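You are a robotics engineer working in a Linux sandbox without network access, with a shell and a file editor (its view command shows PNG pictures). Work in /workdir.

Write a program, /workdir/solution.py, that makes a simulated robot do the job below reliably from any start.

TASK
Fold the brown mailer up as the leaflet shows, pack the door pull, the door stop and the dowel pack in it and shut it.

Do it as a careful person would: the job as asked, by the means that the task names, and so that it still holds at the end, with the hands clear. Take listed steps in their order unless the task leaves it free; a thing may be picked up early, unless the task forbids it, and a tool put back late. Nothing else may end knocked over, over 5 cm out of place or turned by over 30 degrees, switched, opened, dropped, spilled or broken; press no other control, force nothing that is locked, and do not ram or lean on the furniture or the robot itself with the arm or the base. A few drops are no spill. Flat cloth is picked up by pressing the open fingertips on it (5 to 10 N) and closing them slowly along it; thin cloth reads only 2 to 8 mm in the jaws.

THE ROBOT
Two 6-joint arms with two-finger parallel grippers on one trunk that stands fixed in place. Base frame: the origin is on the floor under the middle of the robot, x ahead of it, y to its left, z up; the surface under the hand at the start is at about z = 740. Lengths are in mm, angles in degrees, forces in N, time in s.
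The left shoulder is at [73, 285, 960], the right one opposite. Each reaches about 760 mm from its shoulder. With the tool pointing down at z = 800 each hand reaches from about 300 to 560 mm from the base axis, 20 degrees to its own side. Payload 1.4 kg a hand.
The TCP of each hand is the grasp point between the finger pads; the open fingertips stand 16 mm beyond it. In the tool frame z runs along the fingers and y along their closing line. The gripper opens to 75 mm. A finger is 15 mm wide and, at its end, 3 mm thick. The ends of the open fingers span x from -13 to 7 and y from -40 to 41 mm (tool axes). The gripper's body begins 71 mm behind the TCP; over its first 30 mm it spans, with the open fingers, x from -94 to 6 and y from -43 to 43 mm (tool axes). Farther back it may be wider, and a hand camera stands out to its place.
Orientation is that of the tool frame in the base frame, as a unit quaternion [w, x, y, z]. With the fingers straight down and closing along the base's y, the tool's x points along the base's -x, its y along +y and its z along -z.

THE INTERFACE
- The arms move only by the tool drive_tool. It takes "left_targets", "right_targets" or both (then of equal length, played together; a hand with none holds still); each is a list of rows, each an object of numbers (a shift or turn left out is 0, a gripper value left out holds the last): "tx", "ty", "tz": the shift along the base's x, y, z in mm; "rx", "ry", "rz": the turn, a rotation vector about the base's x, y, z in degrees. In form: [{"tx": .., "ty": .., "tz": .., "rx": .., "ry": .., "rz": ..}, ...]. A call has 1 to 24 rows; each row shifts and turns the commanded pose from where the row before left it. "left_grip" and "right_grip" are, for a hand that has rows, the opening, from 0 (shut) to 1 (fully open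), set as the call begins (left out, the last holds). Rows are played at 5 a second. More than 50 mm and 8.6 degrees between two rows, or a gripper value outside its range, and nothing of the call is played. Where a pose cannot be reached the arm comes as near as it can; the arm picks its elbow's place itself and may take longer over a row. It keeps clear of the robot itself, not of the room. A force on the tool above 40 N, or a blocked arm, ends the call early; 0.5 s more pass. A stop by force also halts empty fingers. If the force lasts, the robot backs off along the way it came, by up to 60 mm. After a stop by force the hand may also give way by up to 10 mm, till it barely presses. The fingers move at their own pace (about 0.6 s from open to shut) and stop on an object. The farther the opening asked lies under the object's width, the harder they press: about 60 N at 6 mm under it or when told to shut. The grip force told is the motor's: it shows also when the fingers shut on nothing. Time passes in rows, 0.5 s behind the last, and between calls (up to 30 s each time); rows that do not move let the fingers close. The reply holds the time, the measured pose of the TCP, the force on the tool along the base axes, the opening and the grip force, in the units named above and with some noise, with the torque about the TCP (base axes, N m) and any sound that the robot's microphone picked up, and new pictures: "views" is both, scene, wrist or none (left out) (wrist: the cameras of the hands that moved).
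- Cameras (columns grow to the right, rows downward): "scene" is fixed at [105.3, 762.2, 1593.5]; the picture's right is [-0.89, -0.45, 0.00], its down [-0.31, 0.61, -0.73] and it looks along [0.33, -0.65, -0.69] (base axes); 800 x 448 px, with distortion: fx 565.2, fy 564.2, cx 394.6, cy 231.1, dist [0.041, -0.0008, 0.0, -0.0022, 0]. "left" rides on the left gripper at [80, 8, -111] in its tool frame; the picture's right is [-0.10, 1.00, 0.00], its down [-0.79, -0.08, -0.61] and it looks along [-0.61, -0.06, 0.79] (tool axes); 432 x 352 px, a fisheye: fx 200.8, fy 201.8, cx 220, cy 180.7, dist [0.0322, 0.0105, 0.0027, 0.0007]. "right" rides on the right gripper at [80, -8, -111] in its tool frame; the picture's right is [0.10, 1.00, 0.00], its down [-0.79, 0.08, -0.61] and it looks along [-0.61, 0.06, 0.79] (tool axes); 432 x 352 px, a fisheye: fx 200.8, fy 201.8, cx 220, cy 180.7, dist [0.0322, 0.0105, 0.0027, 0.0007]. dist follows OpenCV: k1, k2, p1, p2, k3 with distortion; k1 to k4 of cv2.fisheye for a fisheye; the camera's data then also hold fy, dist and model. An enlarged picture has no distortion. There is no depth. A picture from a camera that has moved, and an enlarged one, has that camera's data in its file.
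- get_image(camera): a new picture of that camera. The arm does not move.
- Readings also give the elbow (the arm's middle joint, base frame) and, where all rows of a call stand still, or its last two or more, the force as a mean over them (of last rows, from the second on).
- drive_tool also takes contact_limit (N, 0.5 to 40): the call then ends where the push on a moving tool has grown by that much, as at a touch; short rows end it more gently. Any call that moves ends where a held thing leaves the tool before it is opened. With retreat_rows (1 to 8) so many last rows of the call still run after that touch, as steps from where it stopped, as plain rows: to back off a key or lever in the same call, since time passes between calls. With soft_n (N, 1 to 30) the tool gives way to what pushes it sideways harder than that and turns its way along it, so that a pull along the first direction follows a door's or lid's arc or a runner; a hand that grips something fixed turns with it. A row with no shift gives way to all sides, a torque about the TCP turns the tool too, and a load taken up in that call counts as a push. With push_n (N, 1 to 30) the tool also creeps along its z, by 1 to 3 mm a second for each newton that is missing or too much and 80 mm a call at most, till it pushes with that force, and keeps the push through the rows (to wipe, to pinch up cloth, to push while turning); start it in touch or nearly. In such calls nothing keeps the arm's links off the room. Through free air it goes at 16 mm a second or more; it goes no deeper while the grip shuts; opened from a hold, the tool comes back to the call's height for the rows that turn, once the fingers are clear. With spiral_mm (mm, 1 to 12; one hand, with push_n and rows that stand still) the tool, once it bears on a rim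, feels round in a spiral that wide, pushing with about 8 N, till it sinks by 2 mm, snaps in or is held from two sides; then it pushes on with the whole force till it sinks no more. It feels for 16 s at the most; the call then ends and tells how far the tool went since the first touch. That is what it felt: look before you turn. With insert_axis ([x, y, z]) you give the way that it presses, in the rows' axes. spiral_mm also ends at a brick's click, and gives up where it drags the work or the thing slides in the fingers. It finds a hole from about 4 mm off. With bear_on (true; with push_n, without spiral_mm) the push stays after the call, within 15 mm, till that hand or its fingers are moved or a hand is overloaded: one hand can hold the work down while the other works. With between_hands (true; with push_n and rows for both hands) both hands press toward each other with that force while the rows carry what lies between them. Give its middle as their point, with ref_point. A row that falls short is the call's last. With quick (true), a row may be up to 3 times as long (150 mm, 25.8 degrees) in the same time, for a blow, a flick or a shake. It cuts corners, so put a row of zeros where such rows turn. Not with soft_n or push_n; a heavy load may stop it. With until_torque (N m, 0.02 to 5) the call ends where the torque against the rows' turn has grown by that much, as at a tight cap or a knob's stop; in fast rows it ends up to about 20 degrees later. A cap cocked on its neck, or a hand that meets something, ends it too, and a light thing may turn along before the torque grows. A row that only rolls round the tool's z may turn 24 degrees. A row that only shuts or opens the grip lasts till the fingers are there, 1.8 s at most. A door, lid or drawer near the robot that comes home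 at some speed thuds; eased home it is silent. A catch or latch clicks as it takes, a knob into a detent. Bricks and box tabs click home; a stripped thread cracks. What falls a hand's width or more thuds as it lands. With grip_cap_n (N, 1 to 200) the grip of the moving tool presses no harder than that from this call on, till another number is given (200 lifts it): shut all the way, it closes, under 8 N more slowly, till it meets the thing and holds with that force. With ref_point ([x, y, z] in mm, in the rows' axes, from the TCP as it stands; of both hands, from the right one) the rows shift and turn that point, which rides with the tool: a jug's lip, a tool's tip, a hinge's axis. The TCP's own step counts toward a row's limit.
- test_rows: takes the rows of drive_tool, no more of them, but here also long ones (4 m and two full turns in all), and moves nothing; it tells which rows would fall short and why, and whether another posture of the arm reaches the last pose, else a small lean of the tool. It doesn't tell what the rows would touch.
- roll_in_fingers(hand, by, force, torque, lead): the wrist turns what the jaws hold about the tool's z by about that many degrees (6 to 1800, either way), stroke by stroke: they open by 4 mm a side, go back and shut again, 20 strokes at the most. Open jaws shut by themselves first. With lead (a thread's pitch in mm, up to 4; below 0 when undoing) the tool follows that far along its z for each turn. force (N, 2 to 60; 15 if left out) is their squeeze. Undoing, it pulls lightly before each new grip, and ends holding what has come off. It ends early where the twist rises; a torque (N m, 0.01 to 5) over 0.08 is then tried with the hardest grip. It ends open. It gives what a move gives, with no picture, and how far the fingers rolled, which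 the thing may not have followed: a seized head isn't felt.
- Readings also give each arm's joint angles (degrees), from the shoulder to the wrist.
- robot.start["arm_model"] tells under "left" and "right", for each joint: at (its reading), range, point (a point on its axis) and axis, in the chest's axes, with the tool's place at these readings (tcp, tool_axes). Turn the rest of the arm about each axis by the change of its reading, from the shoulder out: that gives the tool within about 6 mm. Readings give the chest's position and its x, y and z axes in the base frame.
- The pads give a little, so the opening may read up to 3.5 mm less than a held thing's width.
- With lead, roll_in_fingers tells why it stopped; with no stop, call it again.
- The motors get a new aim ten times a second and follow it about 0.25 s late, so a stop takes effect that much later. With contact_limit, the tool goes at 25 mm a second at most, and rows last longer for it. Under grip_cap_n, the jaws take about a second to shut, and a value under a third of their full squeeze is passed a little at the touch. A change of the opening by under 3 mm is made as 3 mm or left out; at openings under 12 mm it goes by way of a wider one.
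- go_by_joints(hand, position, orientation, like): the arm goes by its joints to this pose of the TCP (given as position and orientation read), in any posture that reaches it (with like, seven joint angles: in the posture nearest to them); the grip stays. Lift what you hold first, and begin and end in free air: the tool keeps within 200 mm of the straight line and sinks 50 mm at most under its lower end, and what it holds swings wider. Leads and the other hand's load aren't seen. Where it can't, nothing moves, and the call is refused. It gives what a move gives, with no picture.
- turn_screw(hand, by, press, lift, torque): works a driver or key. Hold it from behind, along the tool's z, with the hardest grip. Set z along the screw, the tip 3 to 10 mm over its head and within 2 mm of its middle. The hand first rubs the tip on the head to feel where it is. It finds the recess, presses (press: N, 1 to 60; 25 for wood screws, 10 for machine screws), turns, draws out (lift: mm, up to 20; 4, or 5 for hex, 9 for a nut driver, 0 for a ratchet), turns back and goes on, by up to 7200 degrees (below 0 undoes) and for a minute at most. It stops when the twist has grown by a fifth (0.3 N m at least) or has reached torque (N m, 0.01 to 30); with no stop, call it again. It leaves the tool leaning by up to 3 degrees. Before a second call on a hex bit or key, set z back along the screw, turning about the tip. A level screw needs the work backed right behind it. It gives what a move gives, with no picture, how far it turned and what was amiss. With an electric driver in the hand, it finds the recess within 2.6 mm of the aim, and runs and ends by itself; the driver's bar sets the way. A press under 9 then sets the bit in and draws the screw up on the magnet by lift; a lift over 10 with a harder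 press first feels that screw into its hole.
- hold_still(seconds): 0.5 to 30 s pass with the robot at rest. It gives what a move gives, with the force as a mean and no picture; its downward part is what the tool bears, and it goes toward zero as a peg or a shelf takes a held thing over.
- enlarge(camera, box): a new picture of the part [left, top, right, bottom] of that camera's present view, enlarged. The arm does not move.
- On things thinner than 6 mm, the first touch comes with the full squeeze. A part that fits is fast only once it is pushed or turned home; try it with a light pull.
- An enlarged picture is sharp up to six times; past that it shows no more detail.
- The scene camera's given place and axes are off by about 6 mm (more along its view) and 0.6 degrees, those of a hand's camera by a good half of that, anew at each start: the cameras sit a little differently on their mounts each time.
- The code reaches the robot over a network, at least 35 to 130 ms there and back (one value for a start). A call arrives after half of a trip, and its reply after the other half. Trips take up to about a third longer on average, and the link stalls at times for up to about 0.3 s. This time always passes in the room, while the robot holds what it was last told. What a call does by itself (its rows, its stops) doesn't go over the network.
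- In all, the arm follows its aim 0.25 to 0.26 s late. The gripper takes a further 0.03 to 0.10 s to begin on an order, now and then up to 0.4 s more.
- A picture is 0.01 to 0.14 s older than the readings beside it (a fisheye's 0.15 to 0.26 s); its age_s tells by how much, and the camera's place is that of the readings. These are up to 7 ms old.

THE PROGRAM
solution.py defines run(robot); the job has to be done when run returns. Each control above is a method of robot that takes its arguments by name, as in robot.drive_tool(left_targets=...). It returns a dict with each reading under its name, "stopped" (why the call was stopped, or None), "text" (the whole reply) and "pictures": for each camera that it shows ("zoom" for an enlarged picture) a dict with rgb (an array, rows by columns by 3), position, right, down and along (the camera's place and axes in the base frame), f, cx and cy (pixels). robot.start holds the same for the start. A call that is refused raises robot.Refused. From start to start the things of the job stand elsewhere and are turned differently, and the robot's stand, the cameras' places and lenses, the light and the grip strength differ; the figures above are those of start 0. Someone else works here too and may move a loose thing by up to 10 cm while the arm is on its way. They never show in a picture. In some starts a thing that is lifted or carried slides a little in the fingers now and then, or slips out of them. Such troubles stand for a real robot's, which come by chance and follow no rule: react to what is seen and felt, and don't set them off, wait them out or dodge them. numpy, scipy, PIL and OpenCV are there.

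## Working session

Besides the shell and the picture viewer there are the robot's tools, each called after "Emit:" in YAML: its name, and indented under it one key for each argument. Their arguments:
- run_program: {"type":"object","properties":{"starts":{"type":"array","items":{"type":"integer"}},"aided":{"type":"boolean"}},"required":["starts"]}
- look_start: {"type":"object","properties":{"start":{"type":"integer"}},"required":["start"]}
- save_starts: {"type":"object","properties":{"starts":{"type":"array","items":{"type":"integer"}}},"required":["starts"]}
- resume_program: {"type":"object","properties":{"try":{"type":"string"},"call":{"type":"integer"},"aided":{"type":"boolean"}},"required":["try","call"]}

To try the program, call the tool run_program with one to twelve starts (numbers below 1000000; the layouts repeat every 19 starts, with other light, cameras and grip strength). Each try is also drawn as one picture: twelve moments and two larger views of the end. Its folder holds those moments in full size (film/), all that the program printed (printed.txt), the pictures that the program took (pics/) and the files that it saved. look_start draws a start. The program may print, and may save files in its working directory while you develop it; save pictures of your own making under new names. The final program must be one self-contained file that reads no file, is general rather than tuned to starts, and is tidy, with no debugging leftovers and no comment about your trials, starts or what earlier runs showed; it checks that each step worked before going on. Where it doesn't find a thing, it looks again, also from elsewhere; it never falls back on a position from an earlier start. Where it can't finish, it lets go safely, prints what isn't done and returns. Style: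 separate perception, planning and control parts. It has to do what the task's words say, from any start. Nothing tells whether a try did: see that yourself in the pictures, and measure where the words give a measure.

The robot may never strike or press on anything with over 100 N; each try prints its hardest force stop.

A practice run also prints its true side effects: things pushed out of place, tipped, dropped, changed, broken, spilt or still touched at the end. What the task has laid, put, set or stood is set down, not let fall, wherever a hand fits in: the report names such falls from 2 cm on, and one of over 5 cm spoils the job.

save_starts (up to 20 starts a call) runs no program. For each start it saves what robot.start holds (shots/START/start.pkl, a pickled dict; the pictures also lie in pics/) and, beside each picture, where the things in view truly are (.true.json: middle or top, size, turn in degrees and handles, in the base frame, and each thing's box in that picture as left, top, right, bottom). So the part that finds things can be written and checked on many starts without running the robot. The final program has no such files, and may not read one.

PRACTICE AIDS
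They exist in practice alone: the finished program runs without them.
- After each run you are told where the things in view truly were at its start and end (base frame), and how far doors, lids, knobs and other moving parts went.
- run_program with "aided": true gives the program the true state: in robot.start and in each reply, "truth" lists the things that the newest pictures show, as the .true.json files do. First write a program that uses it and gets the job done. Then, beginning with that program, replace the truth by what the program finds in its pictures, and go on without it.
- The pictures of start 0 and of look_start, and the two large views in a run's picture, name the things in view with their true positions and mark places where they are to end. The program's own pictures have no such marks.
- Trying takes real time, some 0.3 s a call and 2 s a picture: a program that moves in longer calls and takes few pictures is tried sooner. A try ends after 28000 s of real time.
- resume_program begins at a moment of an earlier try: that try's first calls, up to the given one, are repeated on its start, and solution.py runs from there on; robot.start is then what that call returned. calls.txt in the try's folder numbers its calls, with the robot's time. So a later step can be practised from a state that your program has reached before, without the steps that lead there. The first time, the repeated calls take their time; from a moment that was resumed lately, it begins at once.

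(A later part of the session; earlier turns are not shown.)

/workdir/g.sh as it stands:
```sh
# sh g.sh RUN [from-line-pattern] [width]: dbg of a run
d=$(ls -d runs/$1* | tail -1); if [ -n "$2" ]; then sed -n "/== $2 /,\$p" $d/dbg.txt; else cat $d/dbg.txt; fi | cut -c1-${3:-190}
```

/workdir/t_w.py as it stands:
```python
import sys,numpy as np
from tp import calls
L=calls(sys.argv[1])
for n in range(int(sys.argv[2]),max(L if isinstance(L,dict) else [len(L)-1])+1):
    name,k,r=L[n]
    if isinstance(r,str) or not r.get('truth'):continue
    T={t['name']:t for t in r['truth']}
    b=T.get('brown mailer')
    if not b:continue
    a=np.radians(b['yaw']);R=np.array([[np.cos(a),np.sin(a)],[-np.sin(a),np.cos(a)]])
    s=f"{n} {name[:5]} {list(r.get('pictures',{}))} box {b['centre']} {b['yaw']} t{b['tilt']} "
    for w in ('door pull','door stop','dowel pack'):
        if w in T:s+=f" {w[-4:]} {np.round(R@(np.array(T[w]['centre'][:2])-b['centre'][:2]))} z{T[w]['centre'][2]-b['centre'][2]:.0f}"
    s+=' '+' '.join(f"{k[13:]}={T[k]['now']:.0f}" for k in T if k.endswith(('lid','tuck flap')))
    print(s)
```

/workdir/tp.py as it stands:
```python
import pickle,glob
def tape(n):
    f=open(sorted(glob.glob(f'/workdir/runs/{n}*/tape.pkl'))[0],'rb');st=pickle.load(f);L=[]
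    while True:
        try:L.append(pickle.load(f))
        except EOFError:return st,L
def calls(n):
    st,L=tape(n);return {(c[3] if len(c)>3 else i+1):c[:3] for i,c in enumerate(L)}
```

Emit:
run_program:
  starts: [20,22,23,24,27,33]
  aided: true

```text
start 20: the program ran to its end; ended at 1267 s after 545 calls; force stops 0; side effects: none; picture: runs/099_start20/film.png
truly, at the start (base frame, mm): brown mailer middle [341.0, -116.0, 741.0], turned -99.0 degrees; door pull middle [368.0, 265.0, 748.0], turned -38.0 degrees; brown mailer inside top [345.0, -116.0, 743.0], turned -99.0 degrees; door stop middle [454.0, -393.0, 748.0], turned 13.0 degrees; dowel pack middle [397.0, -544.0, 748.0], turned 112.0 degrees; brown mailer left front ear middle [265.0, 32.0, 741.0], turned to -0.0 degrees (shut 90.0, open 0.0); brown mailer right inner wall middle [305.0, -337.0, 741.0], turned to 0.0 degrees (shut 90.0, open 0.0); brown mailer right wall top middle [312.0, -298.0, 741.0], turned to 0.0 degrees (shut 90.0, open 0.0); brown mailer left outer wall middle [365.0, 27.0, 741.0], turned to 0.0 degrees (shut 90.0, open 0.0); brown mailer right outer wall middle [318.0, -259.0, 741.0], turned to -0.0 degrees (shut 90.0, open 0.0); brown mailer left wall top middle [371.0, 67.0, 741.0], turned to 0.0 degrees (shut 90.0, open 0.0); brown mailer front wall middle [243.0, -99.0, 741.0], turned to 0.0 degrees (shut 90.0, open 0.0); brown mailer right front ear middle [222.0, -232.0, 741.0], turned to -0.0 degrees (shut 90.0, open 0.0); brown mailer left inner wall middle [378.0, 105.0, 741.0], turned to 0.0 degrees (shut 90.0, open 0.0); brown mailer right back ear middle [418.0, -264.0, 741.0], turned to 0.0 degrees (shut 90.0, open 0.0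); brown mailer left back ear middle [461.0, 0.0, 741.0], turned to 0.0 degrees (shut 90.0, open 0.0)
truly, at the end (base frame, mm): brown mailer tuck flap middle [518.0, -204.0, 793.0], turned to 92.1 degrees (shut 90.0, open 0.0); brown mailer right wall top middle [596.0, -296.0, 815.0], turned to 90.2 degrees (shut 90.0, open 0.0); brown mailer front wall middle [512.0, -205.0, 778.0], turned to 89.0 degrees (shut 90.0, open 0.0); brown mailer right lid wing middle [595.0, -288.0, 793.0], turned to 89.1 degrees (shut 90.0, open 0.0); brown mailer right outer wall middle [596.0, -299.0, 778.0], turned to 89.6 degrees (shut 90.0, open 0.0)
truly, parts that move: brown mailer left front ear turns from 90 (shut) to 0 (open) degrees: -0 at the start, -14.1 to 151.3 on the way, 89.6 at the end; brown mailer right inner wall turns from 90 (shut) to 0 (open) degrees: 0 at the start, 0 to 108.8 on the way, 89.2 at the end; brown mailer right wall top turns from 90 (shut) to 0 (open) degrees: 0 at the start, 0 to 98.9 on the way, 90.2 at the end; brown mailer left outer wall turns from 90 (shut) to 0 (open) degrees: 0 at the start, 0 to 90.3 on the way, 89.6 at the end; brown mailer right outer wall turns from 90 (shut) to 0 (open) degrees: -0 at the start, -0 to 90.3 on the way, 89.6 at the end; brown mailer left wall top turns from 90 (shut) to 0 (open) degrees: 0 at the start, 0 to 99 on the way, 89.5 at the end; brown mailer front wall turns from 90 (shut) to 0 (open) degrees: 0 at the start, 0 to 141.9 on the way, 89 at the end; brown mailer right front ear turns from 90 (shut) to 0 (open) degrees: -0 at the start, -14.1 to 148.5 on the way, 89.6 at the end
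Stopped, because the lid does not go down. Not done: shut the lid.

start 22: the program ran to its end; ended at 1399 s after 585 calls; force stops 0; side effects: none; picture: runs/099_start22/film.png
truly, at the start (base frame, mm): brown mailer middle [302.0, -102.0, 741.0], turned -114.0 degrees; door pull middle [272.0, 197.0, 748.0], turned -156.0 degrees; brown mailer inside top [305.0, -104.0, 743.0], turned -114.0 degrees; door stop middle [296.0, -415.0, 748.0], turned 79.0 degrees; dowel pack middle [515.0, -435.0, 748.0], turned -150.0 degrees; brown mailer left front ear middle [266.0, 61.0, 741.0], turned to -0.0 degrees (shut 90.0, open 0.0); brown mailer front wall middle [210.0, -61.0, 741.0], turned to 0.0 degrees (shut 90.0, open 0.0); brown mailer left outer wall middle [361.0, 30.0, 741.0], turned to 0.0 degrees (shut 90.0, open 0.0); brown mailer right inner wall middle [209.0, -306.0, 741.0], turned to 0.0 degrees (shut 90.0, open 0.0); brown mailer left wall top middle [378.0, 67.0, 741.0], turned to 0.0 degrees (shut 90.0, open 0.0); brown mailer right wall top middle [225.0, -270.0, 741.0], turned to 0.0 degrees (shut 90.0, open 0.0); brown mailer right back ear middle [337.0, -265.0, 741.0], turned to 0.0 degrees (shut 90.0, open 0.0); brown mailer right outer wall middle [242.0, -234.0, 741.0], turned to 0.0 degrees (shut 90.0, open 0.0); brown mailer left inner wall middle [394.0, 102.0, 741.0], turned to 0.0 degrees (shut 90.0, open 0.0); brown mailer left back ear middle [447.0, -21.0, 741.0], turned to 0.0 degrees (shut 90.0, open 0.0); brown mailer back wall middle [393.0, -143.0, 741.0], turned to -0.0 degrees (shut 90.0, open 0.0)
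truly, at the end (base frame, mm): brown mailer middle [593.0, -193.0, 741.0], turned -73.0 degrees; brown mailer tuck flap middle [535.0, -211.0, 793.0], turned to 94.6 degrees (shut 90.0, open 0.0); brown mailer front wall middle [531.0, -212.0, 778.0], turned to 89.1 degrees (shut 90.0, open 0.0); brown mailer right wall top middle [624.0, -294.0, 814.0], turned to 90.7 degrees (shut 90.0, open 0.0)
truly, parts that move: brown mailer left front ear turns from 90 (shut) to 0 (open) degrees: -0 at the start, -14.2 to 152.5 on the way, 89.6 at the end; brown mailer front wall turns from 90 (shut) to 0 (open) degrees: 0 at the start, 0 to 141.9 on the way, 89.1 at the end; brown mailer left outer wall turns from 90 (shut) to 0 (open) degrees: 0 at the start, 0 to 90.3 on the way, 89.6 at the end; brown mailer right inner wall turns from 90 (shut) to 0 (open) degrees: 0 at the start, 0 to 109.9 on the way, 88.7 at the end; brown mailer left wall top turns from 90 (shut) to 0 (open) degrees: 0 at the start, 0 to 99.3 on the way, 90 at the end; brown mailer right wall top turns from 90 (shut) to 0 (open) degrees: 0 at the start, 0 to 98.9 on the way, 90.7 at the end; brown mailer right back ear turns from 90 (shut) to 0 (open) degrees: 0 at the start, -38.7 to 150.2 on the way, 89.6 at the end; brown mailer right outer wall turns from 90 (shut) to 0 (open) degrees: 0 at the start, 0 to 90.3 on the way, 89.6 at the end
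Stopped, because the fingers missed the card. Not done: shut the lid.

start 23: the program ran to its end; ended at 1343 s after 559 calls; force stops 0; side effects: none; picture: runs/099_start23/film.png
truly, at the start (base frame, mm): brown mailer middle [429.0, -159.0, 741.0], turned -87.0 degrees; door pull middle [433.0, 338.0, 748.0], turned 47.0 degrees; brown mailer inside top [433.0, -159.0, 743.0], turned -87.0 degrees; door stop middle [463.0, -490.0, 748.0], turned 169.0 degrees; dowel pack middle [606.0, -395.0, 748.0], turned 123.0 degrees; brown mailer right front ear middle [337.0, -298.0, 741.0], turned to -0.0 degrees (shut 90.0, open 0.0); brown mailer left front ear middle [323.0, -31.0, 741.0], turned to -0.0 degrees (shut 90.0, open 0.0); brown mailer front wall middle [329.0, -165.0, 741.0], turned to 0.0 degrees (shut 90.0, open 0.0); brown mailer left inner wall middle [417.0, 64.0, 741.0], turned to 0.0 degrees (shut 90.0, open 0.0); brown mailer left wall top middle [419.0, 25.0, 741.0], turned to 0.0 degrees (shut 90.0, open 0.0); brown mailer right outer wall middle [437.0, -304.0, 741.0], turned to -0.0 degrees (shut 90.0, open 0.0); brown mailer left outer wall middle [421.0, -15.0, 741.0], turned to 0.0 degrees (shut 90.0, open 0.0); brown mailer right wall top middle [439.0, -344.0, 741.0], turned to 0.0 degrees (shut 90.0, open 0.0); brown mailer right inner wall middle [441.0, -383.0, 741.0], turned to 0.0 degrees (shut 90.0, open 0.0); brown mailer right back ear middle [536.0, -288.0, 741.0], turned to 0.0 degrees (shut 90.0, open 0.0); brown mailer left back ear middle [521.0, -20.0, 741.0], turned to 0.0 degrees (shut 90.0, open 0.0)
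truly, at the end (base frame, mm): brown mailer middle [466.0, 52.0, 741.0], turned -80.0 degrees; door pull middle [422.0, 41.0, 751.0], turned -80.0 degrees; door stop middle [449.0, 75.0, 751.0], turned -80.0 degrees; dowel pack middle [472.0, -1.0, 751.0], turned -89.0 degrees; brown mailer left lid wing middle [471.0, 167.0, 868.0], turned to 56.0 degrees (shut 90.0, open 0.0); brown mailer left wall top middle [447.0, 156.0, 815.0], turned to 89.1 degrees (shut 90.0, open 0.0); brown mailer left outer wall middle [447.0, 159.0, 778.0], turned to 89.6 degrees (shut 90.0, open 0.0)
truly, parts that move: brown mailer right front ear turns from 90 (shut) to 0 (open) degrees: -0 at the start, -9.5 to 147.9 on the way, 89.6 at the end; brown mailer left front ear turns from 90 (shut) to 0 (open) degrees: -0 at the start, -9.5 to 150.5 on the way, 89.6 at the end; brown mailer front wall turns from 90 (shut) to 0 (open) degrees: 0 at the start, 0 to 139.7 on the way, 88.9 at the end; brown mailer left inner wall turns from 90 (shut) to 0 (open) degrees: 0 at the start, 0 to 110.4 on the way, 90.3 at the end; brown mailer left wall top turns from 90 (shut) to 0 (open) degrees: 0 at the start, 0 to 98.9 on the way, 89.1 at the end; brown mailer right outer wall turns from 90 (shut) to 0 (open) degrees: -0 at the start, -0 to 90.3 on the way, 89.6 at the end; brown mailer left outer wall turns from 90 (shut) to 0 (open) degrees: 0 at the start, 0 to 90.3 on the way, 89.6 at the end; brown mailer right wall top turns from 90 (shut) to 0 (open) degrees: 0 at the start, 0 to 99 on the way, 91.3 at the end
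Stopped, because a move was cut short. Not done: shut the lid.

start 24: the program ran to its end; ended at 942 s after 405 calls; force stops 0; side effects: none; picture: runs/099_start24/film.png
truly, at the start (base frame, mm): brown mailer middle [364.0, -145.0, 741.0], turned -98.0 degrees; door pull middle [560.0, 146.0, 748.0], turned 99.0 degrees; brown mailer inside top [368.0, -146.0, 743.0], turned -98.0 degrees; door stop middle [473.0, -375.0, 748.0], turned 4.0 degrees; dowel pack middle [422.0, -574.0, 748.0], turned -48.0 degrees; brown mailer left front ear middle [283.0, 0.0, 741.0], turned to -0.0 degrees (shut 90.0, open 0.0); brown mailer right front ear middle [248.0, -265.0, 741.0], turned to -0.0 degrees (shut 90.0, open 0.0); brown mailer right outer wall middle [345.0, -289.0, 741.0], turned to -0.0 degrees (shut 90.0, open 0.0); brown mailer right wall top middle [339.0, -329.0, 741.0], turned to 0.0 degrees (shut 90.0, open 0.0); brown mailer right inner wall middle [334.0, -368.0, 741.0], turned to 0.0 degrees (shut 90.0, open 0.0); brown mailer left outer wall middle [383.0, -2.0, 741.0], turned to 0.0 degrees (shut 90.0, open 0.0); brown mailer left wall top middle [388.0, 38.0, 741.0], turned to 0.0 degrees (shut 90.0, open 0.0); brown mailer left inner wall middle [393.0, 77.0, 741.0], turned to 0.0 degrees (shut 90.0, open 0.0); brown mailer front wall middle [264.0, -132.0, 741.0], turned to 0.0 degrees (shut 90.0, open 0.0); brown mailer right back ear middle [444.0, -291.0, 741.0], turned to 0.0 degrees (shut 90.0, open 0.0); brown mailer left back ear middle [479.0, -26.0, 741.0], turned to 0.0 degrees (shut 90.0, open 0.0)
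truly, at the end (base frame, mm): brown mailer middle [454.0, -15.0, 741.0], turned -91.0 degrees; door pull middle [331.0, 421.0, 748.0], turned 85.0 degrees; brown mailer inside top [458.0, -16.0, 743.0], turned -91.0 degrees; door stop middle [489.0, -492.0, 748.0], turned 93.0 degrees; dowel pack middle [422.0, -574.0, 748.0], turned -48.0 degrees; brown mailer right inner wall middle [449.0, -240.0, 742.0], turned to 0.1 degrees (shut 90.0, open 0.0); brown mailer right wall top middle [450.0, -200.0, 742.0], turned to 0.2 degrees (shut 90.0, open 0.0); brown mailer right front ear middle [414.0, -121.0, 779.0], turned to 87.7 degrees (shut 90.0, open 0.0); brown mailer right outer wall middle [451.0, -160.0, 742.0], turned to 0.1 degrees (shut 90.0, open 0.0); brown mailer right lid wing middle [528.0, -142.0, 877.0], turned to 0.4 degrees (shut 90.0, open 0.0)
truly, parts that move: brown mailer left front ear turns from 90 (shut) to 0 (open) degrees: -0 at the start, -12 to 150.7 on the way, 89.6 at the end; brown mailer right front ear turns from 90 (shut) to 0 (open) degrees: -0 at the start, -12 to 149.5 on the way, 87.7 at the end; brown mailer right outer wall turns from 90 (shut) to 0 (open) degrees: -0 at the start, -0 to 4.8 on the way, 0.1 at the end; brown mailer right wall top turns from 90 (shut) to 0 (open) degrees: 0 at the start, 0 to 0.2 on the way, 0.2 at the end; brown mailer right inner wall turns from 90 (shut) to 0 (open) degrees: 0 at the start, 0 to 0.1 on the way, 0.1 at the end; brown mailer left outer wall turns from 90 (shut) to 0 (open) degrees: 0 at the start, 0 to 90.3 on the way, 89.8 at the end; brown mailer left wall top turns from 90 (shut) to 0 (open) degrees: 0 at the start, 0 to 88 on the way, 69.6 at the end; brown mailer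 left inner wall turns from 90 (shut) to 0 (open) degrees: 0 at the start, 0 to 110.9 on the way, 108.5 at the end
Stopped, because the tabs did not click. Not done: roll the left side wall over and click it home; roll the right side wall over and click it home; pack the door pull; pack the door stop; pack the dowel pack; shut the lid.

start 27: the program ran to its end; ended at 1274 s after 529 calls; force stops 1, the hardest at 42 N; side effects: none; picture: runs/099_start27/film.png
truly, at the start (base frame, mm): brown mailer middle [431.0, 74.0, 741.0], turned -135.0 degrees; door pull middle [417.0, 365.0, 748.0], turned 145.0 degrees; brown mailer inside top [434.0, 71.0, 743.0], turned -135.0 degrees; door stop middle [280.0, -244.0, 748.0], turned -73.0 degrees; dowel pack middle [407.0, -245.0, 748.0], turned 86.0 degrees; brown mailer right inner wall middle [273.0, -85.0, 741.0], turned to 0.0 degrees (shut 90.0, open 0.0); brown mailer right wall top middle [301.0, -57.0, 741.0], turned to 0.0 degrees (shut 90.0, open 0.0); brown mailer right outer wall middle [329.0, -29.0, 741.0], turned to 0.0 degrees (shut 90.0, open 0.0); brown mailer right back ear middle [407.0, -91.0, 741.0], turned to 0.0 degrees (shut 90.0, open 0.0); brown mailer front wall middle [360.0, 145.0, 741.0], turned to 0.0 degrees (shut 90.0, open 0.0); brown mailer right lid wing middle [485.0, -155.0, 741.0], turned to 0.0 degrees (shut 90.0, open 0.0); brown mailer right front ear middle [266.0, 49.0, 741.0], turned to -0.0 degrees (shut 90.0, open 0.0); brown mailer left front ear middle [455.0, 239.0, 741.0], turned to -0.0 degrees (shut 90.0, open 0.0); brown mailer back wall middle [502.0, 3.0, 741.0], turned to -0.0 degrees (shut 90.0, open 0.0); brown mailer lid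 middle [573.0, -66.0, 741.0], turned to -0.0 degrees (shut 90.0, open 0.0); brown mailer left outer wall middle [533.0, 177.0, 741.0], turned to 0.0 degrees (shut 90.0, open 0.0)
truly, at the end (base frame, mm): brown mailer tuck flap middle [544.0, -190.0, 793.0], turned to 92.3 degrees (shut 90.0, open 0.0); brown mailer front wall middle [539.0, -192.0, 778.0], turned to 89.1 degrees (shut 90.0, open 0.0); brown mailer right wall top middle [634.0, -270.0, 814.0], turned to 90.5 degrees (shut 90.0, open 0.0)
truly, parts that move: brown mailer right inner wall turns from 90 (shut) to 0 (open) degrees: 0 at the start, 0 to 107.9 on the way, 89 at the end; brown mailer right wall top turns from 90 (shut) to 0 (open) degrees: 0 at the start, 0 to 99 on the way, 90.5 at the end; brown mailer right outer wall turns from 90 (shut) to 0 (open) degrees: 0 at the start, 0 to 90.3 on the way, 89.6 at the end; brown mailer right back ear turns from 90 (shut) to 0 (open) degrees: 0 at the start, -30 to 150.3 on the way, 89.6 at the end; brown mailer front wall turns from 90 (shut) to 0 (open) degrees: 0 at the start, 0 to 139.2 on the way, 89.1 at the end; brown mailer right lid wing turns from 90 (shut) to 0 (open) degrees: 0 at the start, 0 to 95.6 on the way, 89.1 at the end; brown mailer right front ear turns from 90 (shut) to 0 (open) degrees: -0 at the start, -8.5 to 153.8 on the way, 89.6 at the end; brown mailer left front ear turns from 90 (shut) to 0 (open) degrees: -0 at the start, -8.5 to 156.6 on the way, 89.6 at the end
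Stopped, because the lid does not go down. Not done: shut the lid.

start 33: the program ran to its end; ended at 1173 s after 493 calls; force stops 1, the hardest at 40 N; side effects: none; picture: runs/099_start33/film.png
truly, at the start (base frame, mm): brown mailer middle [486.0, 38.0, 741.0], turned 22.0 degrees; door pull middle [609.0, 319.0, 748.0], turned 114.0 degrees; brown mailer inside top [484.0, 42.0, 743.0], turned 22.0 degrees; door stop middle [299.0, -277.0, 748.0], turned -76.0 degrees; dowel pack middle [483.0, -398.0, 748.0], turned -133.0 degrees; brown mailer left front ear middle [398.0, -103.0, 741.0], turned to -0.0 degrees (shut 90.0, open 0.0); brown mailer left lid wing middle [296.0, 178.0, 741.0], turned to 0.0 degrees (shut 90.0, open 0.0); brown mailer left back ear middle [325.0, 81.0, 741.0], turned to 0.0 degrees (shut 90.0, open 0.0); brown mailer left inner wall middle [278.0, -45.0, 741.0], turned to 0.0 degrees (shut 90.0, open 0.0); brown mailer left wall top middle [314.0, -30.0, 741.0], turned to 0.0 degrees (shut 90.0, open 0.0); brown mailer left outer wall middle [351.0, -15.0, 741.0], turned to 0.0 degrees (shut 90.0, open 0.0); brown mailer lid middle [412.0, 224.0, 741.0], turned to -0.0 degrees (shut 90.0, open 0.0); brown mailer back wall middle [449.0, 132.0, 741.0], turned to -0.0 degrees (shut 90.0, open 0.0); brown mailer front wall middle [523.0, -55.0, 741.0], turned to 0.0 degrees (shut 90.0, open 0.0); brown mailer tuck flap middle [377.0, 312.0, 741.0], turned to -0.0 degrees (shut 90.0, open 0.0); brown mailer right lid wing middle [528.0, 270.0, 741.0], turned to 0.0 degrees (shut 90.0, open 0.0)
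truly, at the end (base frame, mm): brown mailer middle [476.0, 23.0, 741.0], turned -75.0 degrees; door pull middle [460.0, 22.0, 760.0], turned -79.0 degrees; door stop middle [479.0, 48.0, 751.0], turned -77.0 degrees; dowel pack middle [530.0, -23.0, 751.0], turned -75.0 degrees; brown mailer left lid wing middle [518.0, 163.0, 876.0], turned to -1.1 degrees (shut 90.0, open 0.0); brown mailer left outer wall middle [447.0, 127.0, 778.0], turned to 89.6 degrees (shut 90.0, open 0.0)
truly, parts that move: brown mailer left front ear turns from 90 (shut) to 0 (open) degrees: -0 at the start, -10.8 to 149.9 on the way, 89.6 at the end; brown mailer left lid wing turns from 90 (shut) to 0 (open) degrees: 0 at the start, -10.9 to 0 on the way, -1.1 at the end; brown mailer left back ear turns from 90 (shut) to 0 (open) degrees: 0 at the start, -68.4 to 148 on the way, 89.6 at the end; brown mailer left inner wall turns from 90 (shut) to 0 (open) degrees: 0 at the start, 0 to 110.8 on the way, 89.6 at the end; brown mailer left wall top turns from 90 (shut) to 0 (open) degrees: 0 at the start, 0 to 98.9 on the way, 89.8 at the end; brown mailer left outer wall turns from 90 (shut) to 0 (open) degrees: 0 at the start, 0 to 90.3 on the way, 89.6 at the end; brown mailer lid turns from 90 (shut) to 0 (open) degrees: -0 at the start, -26 to 3.3 on the way, -10.5 at the end; brown mailer back wall turns from 90 (shut) to 0 (open) degrees: -0 at the start, -0 to 158.3 on the way, 89.3 at the end
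Stopped, because the fingers missed the dowel pack. Not done: pack the dowel pack; shut the lid.
```

```bash
cd /workdir; cat > s.sh <<'EOF'
# sh s.sh RUN: setbacks and ends of all starts of a batch
for d in runs/$1_*; do echo "## $d"; grep 'SETBACK\|CRASH\|Error\|END\|cut short\|REFUSED\|STOP\|lid press\|inside:' $d/dbg.txt | cut -c1-${2:-170}; grep ' TRUE ' $d/dbg.txt | tail -1 | cut -c1-170; done
EOF
sh s.sh 099
```

```text
## runs/099_start20
[174] SETBACK the right arm finds no free way ['fold_front_wall:2480', 'hold_base:2411', 'travel:1311']
[362]   inside: u -67.2 63.7 v -46.7 -9.2
[367] SETBACK the door stop has been moved ['pack:2217', 'new:2863', 'transfer:2227', 'take:2261']
[393]   inside: u -76.5 33.6 v -1.2 32.0
[415]   inside: u 1.2 83.2 v 11.3 59.9
[477] SETBACK the tuck did not go in ['close_box:2674', 'press_lid:2783']
[516] lid press r tip [  3.2 -31.6  84. ] err [3.2 3.5 8.5] [ 0.6 -0.3 -0.6] gap 0.0
[517] SETBACK the lid does not go down ['close_box:2674', 'press_lid:2795']
[527] lid press r tip [ -0.2 -42.2  85. ] err [-0.2 -7.2  9.5] [-1.3  0.4  0.1] gap 0.0
[528] SETBACK the lid does not go down ['close_box:2674', 'press_lid:2795']
[538] lid press r tip [ -1.5 -44.1  85.1] err [-1.5 -9.   9.6] [-1.8  0.4  0.1] gap 0.0
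[539] SETBACK the lid does not go down ['close_box:2674', 'press_lid:2795']
[545] END t=1267
[545]  TRUE 585 -183 -78.0 tilt 0 front=89 Ro=90 Rt=90 Rw=89 tuck=92
## runs/099_start22
[149] SETBACK the back wall did not stay lifted ['lift_wall:2397']
[375] SETBACK the fingers missed the door pull ['pack:2217', 'new:2863', 'transfer:2227', 'take:2270']
[406]   inside: u -66.9 63.9 v -44.5 -7.4
[426]   inside: u -76.5 33.6 v -1.1 31.7
[446]   inside: u 7.6 88.6 v 11.9 58.7
[455] SETBACK the fingers missed the card ['close_box:2669', 'fold_wings:2698', 'nip:2063']
[523] SETBACK the tuck did not go in ['close_box:2674', 'press_lid:2783']
[561] lid press r tip [  4.6 -35.1  84.6] err [ 4.6 -0.7  8.2] [ 0.7 -0.6 -0.7] gap 0.0
[562] SETBACK the lid does not go down ['close_box:2674', 'press_lid:2795']
[579] SETBACK the fingers missed the card ['close_box:2673', 'fold_tuck:2745', 'nip:2063']
[585] END t=1398
[585]  TRUE 591 -201 -73.7 tilt 0 front=89 Rt=91 tuck=95
## runs/099_start23
[366]   inside: u -70.8 59.9 v -44.0 -7.4
[388]   inside: u -76.5 33.6 v -0.9 31.3
[410]   inside: u 13.7 94.5 v 13.9 60.4
[410] SETBACK the dowel pack does not lie well in the box ['pack:2219']
[418]   inside: u 13.7 94.5 v 13.9 60.4
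[437] SETBACK the mailer is not where it was ['close_box:2671', 'carry_by_tuck:2718', 'glance:2042']
[483] SETBACK the right arm cannot reach there ['close_box:2671', 'carry_by_tuck:2719', 'line:1132']
[529] SETBACK the mailer is not where it was ['close_box:2671', 'carry_by_tuck:2718', 'glance:2042']
[551] STOP stopped in row 3 (right hand): the held thing left the tool; the commanded pose is now the measured one []
[551] SETBACK a move was cut short ['close_box:2668', 'bring_back:2516', 'carry_to:2533', 'settle:1322', 'go:1238', 'play:1255']
[559] END t=1343
[559]  TRUE 460 51 -80.3 tilt 0 Lfe=90 Li=90 Lo=90 Lt=89 Lw=56
## runs/099_start24
[84] STOP None ['left hand out of reach, approached as far as the arm can: row 1 (row 1: joint 6 at its end (1 is at the shoulder); short by 9.0 mm and 1.0 degrees)']
[86] REFUSED go_by_joints it found no way there; nothing moved
[88] REFUSED go_by_joints it found no way there; nothing moved
[152] SETBACK the back wall did not stay lifted ['lift_wall:2397']
[337] SETBACK the tabs did not click ['fold_side:2589', 'click_side:2658']
[358] SETBACK the tabs did not click ['fold_side:2589', 'click_side:2658']
[378] SETBACK the tabs did not click ['fold_side:2589', 'click_side:2658']
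[401] SETBACK the tabs did not click ['fold_side:2589', 'click_side:2658']
[405] END t=942
[402]  TRUE 450 -21 -91.2 tilt 0 back=84 front=86 Lbe=90 Lfe=90 Li=108 Lo=90 Lt=70 Rbe=91
## runs/099_start27
[83] STOP None ['left hand out of reach, approached as far as the arm can: row 1 (row 1: joint 6 at its end (1 is at the shoulder); short by 4.0 mm and 2.0 degrees)']
[85] REFUSED go_by_joints it found no way there; nothing moved
[87] REFUSED go_by_joints it found no way there; nothing moved
[153] STOP stopped in row 20 (right hand): the force on the tool passed its limit at 42 N (the readings are from after the stop); the commanded pose is now the measured o
[153] SETBACK a move was cut short ['lift_wall:2385', 'go:1238', 'play:1255']
[385]   inside: u -63.0 67.7 v -48.5 -11.9
[403]   inside: u -86.6 23.5 v -2.4 30.0
[423]   inside: u 3.5 84.3 v 10.5 56.9
[489] lid press r tip [  1.6 -34.3  83.6] err [ 1.6 -0.7  6.2] [ 0.2 -0.8 -0.1] gap 0.0
[490] SETBACK the lid does not go down ['close_box:2674', 'press_lid:2795']
[500] lid press r tip [ -4.1 -43.7  84.4] err [ -4.1 -10.    7. ] [-1.2  1.2  0.5] gap 0.0
[501] SETBACK the lid does not go down ['close_box:2674', 'press_lid:2795']
[511] lid press r tip [ -5.7 -45.2  84. ] err [ -5.7 -11.5   6.6] [-1.7  1.6  0.6] gap 0.0
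[512] SETBACK the lid does not go down ['close_box:2674', 'press_lid:2795']
[522] lid press r tip [ -4.4 -45.5  83.9] err [ -4.4 -11.8   6.5] [-1.7  1.3  0.4] gap 0.0
[523] SETBACK the lid does not go down ['close_box:2674', 'press_lid:2795']
[529] END t=1274
[529]  TRUE 581 -183 -72.4 tilt 0 front=89 Rt=90 tuck=92
## runs/099_start33
[171] STOP stopped in row 1 (right hand): the force on the tool passed its limit at 40 N (the readings are from after the stop); the commanded pose is now the measured on
[171] SETBACK a move was cut short ['lift_wall:2387', 'go:1238', 'play:1255']
[404]   inside: u -70.9 59.6 v -49.8 -13.7
[422]   inside: u -85.0 29.0 v -3.1 31.7
[435] STOP stopped in row 9 (right hand): the held thing left the tool; the commanded pose is now the measured one []
[435] SETBACK a move was cut short ['pack:2217', 'new:2863', 'transfer:2229', 'set_down:2290', 'settle:1318', 'go:1238', 'play:1255']
[462]   inside: u 15.5 96.5 v 9.4 56.2
[462] SETBACK the dowel pack does not lie well in the box ['pack:2219']
[470]   inside: u 15.5 96.5 v 9.5 56.2
[472] SETBACK the dowel pack has been moved ['pack:2217', 'new:2863', 'transfer:2227', 'take:2261']
[481]   inside: u 13.9 93.9 v 12.1 57.1
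[487] SETBACK the fingers missed the dowel pack ['pack:2217', 'new:2863', 'transfer:2227', 'take:2270']
[493] END t=1172
[493]  TRUE 470 16 -76.7 tilt 0 Lo=90 Lt=90
```

```bash
cd /workdir; for s in 20 22 27; do echo "## $s"; sh g.sh 099_start$s 19 | grep -v '  [lr] tip ' | cut -c1-150 | head -22; done
```

```text
## 20
[416] == 19 shut the lid  t=984 cpu=61
[418] see Lw/26 Rw/12 lid/118 q 0.95 437 22 -87 d [-1.8 -1.5] -0.0 
[422] see Lw/95 Rw/14 lid/192 q 0.94 438 22 -87 d [-1.3 -0.5] -0.3 
[434] see tuck/35 q 0.93 528 16 -86 d [-2.1  0. ] 0.0 lid=40(38) Rw=93(88) Lw=90(90)
[477] see lid/53 tuck/13 q 0.96 588 -184 -74 d [ 0.2 -1.9] -0.6 lid=58(56) tuck=61(63) Rw=93(89) Lw=89(89)
[477] SETBACK the tuck did not go in ['close_box:2674', 'press_lid:2783']
[478]  TRUE 590 -184 -73.0 tilt 0 back=91 front=89 Li=90 Lo=90 Lt=90 Lw=89 lid=56 Ro=90 Rt=90 Rw=89 tuck=63
[478]    true door pull [ 549.8 -191.5  751. ] yaw -70.0 tilt 0 in box [ -4.3 -40.4  11. ] 4.0
[478]    true door stop [ 591.3 -160.7  751. ] yaw -79.0 tilt 0 in box [-21.6   8.3  11. ] -5.0
[478]    true dowel pack [ 635.3 -216.9  751. ] yaw -73.0 tilt 0 in box [45.1 33.9 11. ] 1.0
[485] see lid/51 tuck/21 Rw/0 Lw/10 q 0.95 588 -183 -73 d [-1.1 -1. ] -0.4 lid=58(56) tuck=63(63) Rw=80(89) Lw=70(89)
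[487] see lid/157 tuck/43 Rw/3 Lw/29 q 0.95 588 -181 -73 d [-2.8 -1. ] -0.2 lid=58(56) tuck=63(63) Rw=79(89) Lw=71(89)
[514] see lid/56 tuck/6 q 0.97 583 -181 -78 d [-1.5 -0.2] -0.3 lid=68(68) tuck=97(101) Rw=79(89) Lw=71(89)
[516] lid press r tip [  3.2 -31.6  84. ] err [3.2 3.5 8.5] [ 0.6 -0.3 -0.6] gap 0.0
[517] SETBACK the lid does not go down ['close_box:2674', 'press_lid:2795']
[518]  TRUE 583 -183 -78.0 tilt 0 back=90 front=89 Li=90 Lo=90 Lt=90 Lw=89 lid=85 Ro=90 Rt=90 Rw=89 tuck=94
[518]    true door pull [ 542.7 -187.6  751. ] yaw -75.0 tilt 0 in box [ -3.7 -40.   11. ] 4.0
[518]    true door stop [ 586.3 -160.8  751. ] yaw -84.0 tilt 0 in box [-20.8   8.1  11. ] -5.0
[518]    true dowel pack [ 626.3 -220.1  751. ] yaw -78.0 tilt 0 in box [45.5 35.  11. ] 1.0
[525] see lid/55 tuck/2 Rw/0 Lw/2 q 0.97 582 -180 -78 d [-3.4  0. ] -0.2 lid=85(85) tuck=86(94) Rw=77(89) Lw=50(89)
[527] lid press r tip [ -0.2 -42.2  85. ] err [-0.2 -7.2  9.5] [-1.3  0.4  0.1] gap 0.0
[528] SETBACK the lid does not go down ['close_box:2674', 'press_lid:2795']
## 22
[447] == 19 shut the lid  t=1077 cpu=73
[449] see Lw/23 Rw/9 lid/104 q 0.94 440 22 -87 d [-1.9 -0. ] 0.4 tuck=9(-0)
[453] see Lw/57 Rw/18 lid/179 q 0.79 0.78 0.77 0.78 442 22 -88 d [-1.6  1.3] 0.2 tuck=7(-0) Rw=14(0)
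[455] SETBACK the fingers missed the card ['close_box:2669', 'fold_wings:2698', 'nip:2063']
[456]  TRUE 442 35 -86.7 tilt 0 back=90 Li=89 Lo=90 Lt=90 Ri=89 Ro=90 Rt=91
[456]    true door pull [408.7  31.5 751. ] yaw -82.0 tilt 0 in box [  1.7 -33.2  11. ] 4.0
[456]    true door stop [452.  57. 752.] yaw -89.0 tilt 0 in box [-21.2  11.5  12. ] -3.0
[456]    true dowel pack [477.2 -14.3 751. ] yaw -86.0 tilt 0 in box [51.4 32.5 11. ] 0.0
[464] see lid/87 tuck/15 Rw/13 Lw/15 q 0.90 441 37 -87 d [-2.2 -0.2] -0.4 
[468] see lid/129 tuck/12 Rw/17 Lw/49 q 0.74 0.74 0.74 0.74 442 37 -87 d [-2.2  0.7] -0.5 
[480] see tuck/22 q 0.83 529 17 -86 d [-3.1  3.1] -0.1 lid=38(37) tuck=-15(-0) Rw=93(88) Lw=90(90)
[523] see lid/56 tuck/13 q 0.96 587 -179 -73 d [-1.3 -0.4] -0.6 lid=65(63) tuck=61(63) Rw=93(89) Lw=89(89)
[523] SETBACK the tuck did not go in ['close_box:2674', 'press_lid:2783']
[524]  TRUE 588 -181 -72.7 tilt 0 back=91 front=89 Li=89 Lo=90 Lt=90 Lw=89 lid=63 Ri=89 Rt=91 Rw=89 tuck=63
[524]    true door pull [ 550.1 -197.1  751. ] yaw -68.0 tilt 0 in box [  4.4 -41.4  11. ] 4.0
[524]    true door stop [ 589.5 -158.6  751. ] yaw -74.0 tilt 0 in box [-20.6   7.7  11. ] -2.0
[524]    true dowel pack [ 636.8 -220.1  751. ] yaw -71.0 tilt 0 in box [52.2 34.6 11. ] 1.0
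[532] see lid/60 tuck/15 Rw/0 Lw/1 q 0.96 588 -179 -73 d [-1.5 -0.2] -0.2 lid=65(63) tuck=63(63) Rw=84(89) Lw=71(89)
[534] see lid/137 tuck/35 Rw/1 Lw/15 q 0.94 588 -178 -73 d [-2.4  0.4] 0.1 lid=65(63) tuck=62(63) Rw=72(89) Lw=65(89)
[559] see lid/65 tuck/5 q 0.95 586 -179 -76 d [-2.8  0.4] -0.2 lid=67(67) tuck=100(102) Rw=72(89) Lw=59(89)
[561] lid press r tip [  4.6 -35.1  84.6] err [ 4.6 -0.7  8.2] [ 0.7 -0.6 -0.7] gap 0.0
[562] SETBACK the lid does not go down ['close_box:2674', 'press_lid:2795']
## 27
[424] == 19 shut the lid  t=1025 cpu=62
[427] see Lw/31 Rw/9 lid/126 q 0.96 436 21 -88 d [-1.6 -1. ] -0.4 
[431] see Lw/89 Rw/9 lid/180 q 0.91 437 20 -88 d [-1.5  0.3] -0.3 
[443] see tuck/26 q 0.91 528 15 -86 d [-0.4  0.6] -0.5 lid=41(36) Rw=90(88) Lw=90(90)
[487] see lid/51 tuck/11 q 0.98 578 -182 -74 d [-1.7 -2.8] -1.3 lid=64(64) tuck=103(103) Rw=90(89) Lw=90(89)
[489] lid press r tip [  1.6 -34.3  83.6] err [ 1.6 -0.7  6.2] [ 0.2 -0.8 -0.1] gap 0.0
[490] SETBACK the lid does not go down ['close_box:2674', 'press_lid:2795']
[491]  TRUE 580 -183 -72.4 tilt 0 back=91 front=89 Li=90 Lo=90 Lt=89 Lw=89 lid=84 Ro=90 Rt=90 Rw=89 tuck=95
[491]    true door pull [ 542.8 -201.7  751. ] yaw -68.0 tilt 0 in box [  6.9 -41.5  11. ] 3.0
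[491]    true door stop [ 577.  -152.5  751. ] yaw -74.0 tilt 0 in box [-29.7   6.   11. ] -3.0
[491]    true dowel pack [ 624.4 -216.7  751. ] yaw -70.0 tilt 0 in box [45.9 31.8 11. ] 1.0
[498] see lid/58 tuck/1 Rw/1 Lw/1 q 0.98 577 -182 -73 d [-1.7 -2.5] -1.0 lid=85(84) tuck=94(95) Rw=78(89) Lw=80(89)
[500] lid press r tip [ -4.1 -43.7  84.4] err [ -4.1 -10.    7. ] [-1.2  1.2  0.5] gap 0.0
[501] SETBACK the lid does not go down ['close_box:2674', 'press_lid:2795']
[502]  TRUE 580 -183 -72.4 tilt 0 back=88 front=89 Li=90 Lo=90 Lt=89 Lw=89 lid=86 Ro=90 Rt=90 Rw=89 tuck=92
[502]    true door pull [ 543.8 -201.7  751. ] yaw -68.0 tilt 0 in box [  7.2 -40.6  11. ] 3.0
[502]    true door stop [ 578.  -152.5  751. ] yaw -74.0 tilt 0 in box [-29.3   6.9  11. ] -3.0
[502]    true dowel pack [ 624.4 -216.7  751. ] yaw -70.0 tilt 0 in box [45.9 31.8 11. ] 1.0
[509] see lid/93 tuck/3 Rw/1 Lw/4 q 0.97 580 -180 -73 d [-2.7  0.5] -0.2 lid=86(86) tuck=90(92) Rw=74(89) Lw=-59(89)
[511] lid press r tip [ -5.7 -45.2  84. ] err [ -5.7 -11.5   6.6] [-1.7  1.6  0.6] gap 0.0
[512] SETBACK the lid does not go down ['close_box:2674', 'press_lid:2795']
[513]  TRUE 581 -183 -72.4 tilt 0 back=88 front=89 Li=90 Lo=90 Lt=89 Lw=89 lid=86 Ro=90 Rt=90 Rw=89 tuck=92
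```

```bash
cd /workdir && for s in 20 27; do python3 t_w.py 099_start$s 415 2>/dev/null | cut -c1-175 | head -8; echo; done; sh g.sh 099_start23 19 | grep -v '   true' | cut -c1-160 | head -24
```

```text
415 get_i ['right'] box [434.0, 13.0, 741.0] -88.0 t0  pull [ -0. -31.] z10 stop [-21.  11.] z10 pack [45. 32.] z10 tuck flap=0 lid=0
416 get_i ['scene'] box [434.0, 13.0, 741.0] -88.0 t0  pull [ -0. -31.] z10 stop [-21.  11.] z10 pack [45. 32.] z10 tuck flap=0 lid=0
417 drive [] box [434.0, 13.0, 741.0] -88.0 t0  pull [ -0. -31.] z10 stop [-21.  11.] z10 pack [45. 32.] z10 tuck flap=0 lid=0
418 get_i ['left'] box [434.0, 13.0, 741.0] -88.0 t0  pull [ -0. -31.] z10 stop [-21.  11.] z10 pack [45. 32.] z10 tuck flap=0 lid=0
419 drive [] box [434.0, 13.0, 741.0] -88.0 t0  pull [ -0. -31.] z10 stop [-21.  11.] z10 pack [45. 32.] z10 tuck flap=0 lid=0
420 drive [] box [434.0, 13.0, 741.0] -88.0 t0  pull [ -0. -31.] z10 stop [-21.  11.] z10 pack [45. 32.] z10 tuck flap=0 lid=0
421 hold_ [] box [434.0, 13.0, 741.0] -88.0 t0  pull [ -0. -31.] z10 stop [-21.  11.] z10 pack [45. 32.] z10 tuck flap=0 lid=0
422 get_i ['left'] box [434.0, 13.0, 741.0] -88.0 t0  pull [ -0. -31.] z10 stop [-21.  11.] z10 pack [45. 32.] z10 tuck flap=0 lid=0

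423 get_i ['right'] box [451.0, 27.0, 741.0] -86.0 t0  pull [  6. -33.] z10 stop [-29.  10.] z10 pack [45. 32.] z10 tuck flap=0 lid=-0
424 get_i ['scene'] box [451.0, 27.0, 741.0] -86.0 t0  pull [  6. -33.] z10 stop [-29.  10.] z10 pack [45. 32.] z10 tuck flap=0 lid=-0
425 drive [] box [451.0, 27.0, 741.0] -86.0 t0  pull [  6. -33.] z10 stop [-29.  10.] z10 pack [45. 32.] z10 tuck flap=0 lid=-0
426 drive [] box [451.0, 27.0, 741.0] -86.0 t0  pull [  6. -33.] z10 stop [-29.  10.] z10 pack [45. 32.] z10 tuck flap=0 lid=-0
427 get_i ['left'] box [451.0, 27.0, 741.0] -86.0 t0  pull [  6. -33.] z10 stop [-29.  10.] z10 pack [45. 32.] z10 tuck flap=0 lid=-0
428 drive [] box [451.0, 27.0, 741.0] -86.0 t0  pull [  6. -33.] z10 stop [-29.  10.] z10 pack [45. 32.] z10 tuck flap=0 lid=-0
429 drive [] box [451.0, 27.0, 741.0] -86.0 t0  pull [  6. -33.] z10 stop [-29.  10.] z10 pack [45. 32.] z10 tuck flap=0 lid=-0
430 hold_ [] box [451.0, 27.0, 741.0] -86.0 t0  pull [  6. -33.] z10 stop [-29.  10.] z10 pack [45. 32.] z10 tuck flap=0 lid=-0

[419] == 19 shut the lid  t=976 cpu=60
[421] see Lw/20 Rw/9 lid/103 q 0.94 441 22 -88 d [-1.6 -0.7] -0.3 
[425] see Lw/51 Rw/14 lid/173 q 0.92 442 22 -88 d [-1.7  0.2] -0.5 
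[437] NOT SEEN tuck/27 q 0.59 0.60 0.59 0.60 522 15 -86 d [-1.6 -8.5] 0.3 lid=40(35) Rw=90(88) Lw=90(90)
[437] SETBACK the mailer is not where it was ['close_box:2671', 'carry_by_tuck:2718', 'glance:2042']
[437]  l tip [-96.2 -21.7 113.9] err [0.6 1.  1.3] [ 0.4 -0.2  0.3] gap 2.2
[437]  r tip [ 65.9 -66.7 232.5] err [ 2.7  0.1 -4.7] [-0.4 -0.2 -0.4] gap 34.6
[438]  TRUE 531 14 -86.3 tilt 3 back=91 front=90 Li=90 Lo=90 Lt=89 Lw=90 lid=35 Ri=90 Rt=90 Rw=88
[449] see lid/60 tuck/11 Rw/3 Lw/5 q 0.94 526 15 -86 d [-2.8 -1. ] -1.0 lid=20(16) Rw=89(54) Lw=71(56)
[453] see lid/221 tuck/9 Rw/86 Lw/8 q 0.86 527 12 -86 d [-0.4 -0.6] -0.3 lid=18(16) tuck=5(-0) Rw=54(54) Lw=68
[467] see q 0.16 0.95 470 24 -89 d [1.1 1.1] 0.5 lid=16(16) tuck=5(-0) Rw=55(53) Lw=68(54)
[471] see q 0.92 469 26 -89 d [-0.9  0. ] 0.1 lid=16(16) tuck=11(-0) Rw=54(53) Lw=55(54)
[483] see tuck/29 q 0.64 0.63 0.70 0.61 525 14 -85 d [0.8 1.8] -0.2 lid=28(38) tuck=-31(-0) Rw=93(88) Lw=90(90)
[483] SETBACK the right arm cannot reach there ['close_box:2671', 'carry_by_tuck:2719', 'line:1132']
[483]  l tip [-99.4 -25.  110.4] err [-1.5  0.2 -2.3] [-0.4  0.2  0.6] gap 2.2
[483]  r tip [ 64.7 -78.8 222.3] err [ 17.8 -68.9  -8.4] [39.  -0.3 -1.3] gap 33.5
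[484]  TRUE 524 15 -85.3 tilt 0 back=91 front=90 Lfe=90 Li=90 Lo=90 Lt=89 Lw=90 lid=38 Rt=95 Rw=88
[495] see lid/67 tuck/7 Rw/0 Lw/19 q 0.91 523 18 -87 d [-2.6 -0.5] -1.3 lid=23(19) tuck=-13(-0) Rw=93(56) Lw=85(80)
[499] see lid/212 tuck/8 Rw/87 Lw/26 q 0.88 523 15 -86 d [ 0.  -0.1] -0.4 lid=21(19) Rw=55(56) Lw=77(80)
[513] see q 0.22 0.97 467 26 -88 d [1.  0.6] -0.4 lid=16(17) Rw=57(55) Lw=77(56)
[517] see q 0.90 466 28 -88 d [-0.8 -1. ] -0.7 lid=18(17) Rw=56(55) Lw=30(56)
[529] NOT SEEN tuck/24 q 0.63 0.74 0.66 0.61 522 15 -86 d [-1.4 -5.5] 0.3 lid=40(37) Rw=90(88) Lw=90(91)
[529] SETBACK the mailer is not where it was ['close_box:2671', 'carry_by_tuck:2718', 'glance:2042']
[529]  l tip [-95.  -22.7 111.7] err [ 1.9  0.  -0.9] [-0.1 -0.2  0.3] gap 2.2
```

```bash
cd /workdir && sh g.sh 099_start24 14 | grep -v '   true' | cut -c1-180 | head -16; echo; sh g.sh 099_start33 18 | grep -v '  [lr] tip' | cut -c1-150 | head -40
```

```text
[288] == 14 roll the left side wall over and click it home  t=700 cpu=45
[295] see Lbe/12 q 0.92 440 -19 -91 d [-0.8  0.9] -1.2 front=87(87) back=75(76) Rfe=88(88) Rbe=93(91) Lfe=90(88) Lbe=83(81)
[321] see Lo/25 q 0.92 450 -21 -92 d [-0.8  0.6] -1.2 front=88(86) back=86(84) Rfe=94(88) Rbe=93 Lfe=81 Lbe=90(90) Lo=83(90) Lt=84(69) Li=100(110)
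[337] SETBACK the tabs did not click ['fold_side:2589', 'click_side:2658']
[337]  l tip [-102.7   20.6  130.4] err [1.4 5.6 0.4] [ 1.2 -1.1 -0. ] gap 0.0
[337]  r tip [ 461.2 -180.   223.2] err [3.8 1.1 3.2] [ 0.2 -0.6 -0.3] gap 39.7
[338]  TRUE 450 -22 -91.2 tilt 0 back=84 front=86 Lbe=90 Lfe=90 Li=109 Lo=90 Lt=69 Rbe=91
[343] see front/45 back/50 lid/6 tuck/2 Rfe/9 Rbe/14 Rw/10 Lfe/13 Lbe/10 Lo/25 Lt/10 Li/12 Lw/22 q 0.92 451 -19 -92 d [-2.6  1.6] -1.0 front=85(86) back=84(84) Rfe=91 Rbe=95 Lfe=83
[358] SETBACK the tabs did not click ['fold_side:2589', 'click_side:2658']
[358]  l tip [-102.    18.5  129.6] err [ 2.   3.5 -0.4] [ 1.1 -1.  -0.1] gap 0.0
[358]  r tip [ 463.5 -181.6  225.5] err [5.  2.2 5.5] [ 0.6 -1.1 -0.4] gap 39.7
[359]  TRUE 450 -22 -91.2 tilt 0 back=84 front=86 Lbe=90 Lfe=90 Li=109 Lo=90 Lt=70 Rbe=91
[364] see front/49 back/48 lid/9 tuck/2 Rfe/11 Rbe/14 Rw/12 Lfe/9 Lbe/7 Lo/19 Lt/6 Li/2 Lw/18 q 0.92 451 -19 -92 d [-3.   1.7] -1.0 front=86(86) back=85(84) Rfe=90 Rbe=95 Lfe=81(90
[378] SETBACK the tabs did not click ['fold_side:2589', 'click_side:2658']
[378]  l tip [-101.5   18.5  129.2] err [ 2.5  3.5 -0.8] [ 1.1 -1.  -0.1] gap 0.0
[378]  r tip [ 464.7 -181.2  226.6] err [5.6 2.  6.6] [ 0.8 -1.2 -0.5] gap 39.7

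[423] == 18 pack the dowel pack  t=1000 cpu=59
[425] ware dowel pack 381 -536 54 lie 0 d [3.6 2.6] 179.5
[425] transfer right dowel pack cost 4 end -1 tilt 18 lean 0 put 12 to 473 -30 93
[427] hover:
[427] ware dowel pack 383 -533 55 lie 0 d [-0.5  2.8] -179.6
[435] STOP stopped in row 9 (right hand): the held thing left the tool; the commanded pose is now the measured one []
[435] SETBACK a move was cut short ['pack:2217', 'new:2863', 'transfer:2229', 'set_down:2290', 'settle:1318', 'go:1238', 'play:1255']
[436]  TRUE 441 20 -87.7 tilt 0 back=90 Li=90 Lo=90 lid=-9 Ri=89 Rt=90
[436]    true door pull [408.2  21.7 751. ] yaw -86.0 tilt 0 in box [ -3.3 -32.8  11. ] 0.0
[436]    true dowel pack [ 423.7 -498.   748. ] yaw -119.0 tilt 0
[444] see lid/8 tuck/2 Rw/28 Lw/3 q 0.98 439 15 -87 d [ 4.8 -1.9] 0.6 lid=-9(-9) Lw=5(-1)
[446] ware dowel pack 423 -502 61 lie 0 d [4.1 1.7] -178.7
[446] transfer right dowel pack cost 4 end -1 tilt 18 lean 0 put 12 to 473 -30 93
[448] hover:
[448] ware dowel pack 426 -498 58 lie 0 d [-0.7  1.8] 179.2
[462] see q 0.97 441 14 -87 d [ 5.5 -1.3] 1.0 lid=-11(-10) Lw=5(-1)
[462] ware dowel pack 477 -40 92 lie 0 d [2.6 1.5] 179.7
[462]   inside: u 15.5 96.5 v 9.4 56.2
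[462] SETBACK the dowel pack does not lie well in the box ['pack:2219']
[463]  TRUE 442 20 -87.7 tilt 0 back=89 front=91 Li=90 Lt=90 lid=-10 Rbe=90 Ri=89 Ro=90 Rt=90
[463]    true door pull [408.1  20.7 751. ] yaw -85.0 tilt 0 in box [ -2.4 -33.9  11. ] 1.0
[463]    true door stop [452.8  43.3 751. ] yaw -87.0 tilt 0 in box [-23.2  11.6  11. ] -1.0
[463]    true dowel pack [475.5 -37.4 751. ] yaw -86.0 tilt 0 in box [58.3 31.  11. ] 0.0
[468] see lid/10 tuck/1 Rw/19 Lw/6 q 0.97 440 15 -87 d [ 5.  -2.1] 0.9 lid=-16(-10) Rw=5(1)
[470] see q 0.96 441 15 -87 d [ 5.  -1.6] 1.0 lid=-16(-10) tuck=4(0) Rw=4(1)
[470] ware dowel pack 477 -39 92 lie 0 d [2.1 1.2] 179.7
[470]   inside: u 15.5 96.5 v 9.5 56.2
[470] transfer right dowel pack cost 31 end -1 tilt 10 lean 7 put 12 to 474 -30 93
[472] SETBACK the dowel pack has been moved ['pack:2217', 'new:2863', 'transfer:2227', 'take:2261']
[473]  TRUE 449 17 -84.7 tilt 0 back=89 front=91 Lbe=90 Li=90 Lt=90 lid=-12 Rbe=90 Ri=89 Ro=90 Rt=90
[473]    true door pull [415.   16.4 751. ] yaw -83.0 tilt 0 in box [ -2.2 -34.   11. ] 0.0
[473]    true door stop [458.8  41.2 752. ] yaw -84.0 tilt 0 in box [-22.7  11.9  12. ] -1.0
[473]    true dowel pack [484.5 -37.6 751. ] yaw -83.0 tilt 0 in box [58.1 30.1 11. ] 0.0
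[479] see lid/13 tuck/3 Rw/13 Lw/14 q 0.99 447 13 -84 d [ 4.4 -2.9] 0.6 lid=-17(-11) tuck=4(0)
[481] see q 0.98 447 12 -84 d [ 5.2 -2.7] 0.7 lid=-18(-11) tuck=4(0)
[481] ware dowel pack 487 -38 96 lie 0 d [0.6 2.4] -179.3
[481]   inside: u 13.9 93.9 v 12.1 57.1
[481] transfer right dowel pack cost 29 end -1 tilt 18 lean 7 put 12 to 483 -30 96
[487] SETBACK the fingers missed the dowel pack ['pack:2217', 'new:2863', 'transfer:2227', 'take:2270']
[488]  TRUE 470 16 -76.7 tilt 0 back=89 front=90 Lbe=90 Li=90 Lo=90 lid=-10 Rbe=90 Ri=89 Ro=90 Rt=90
```

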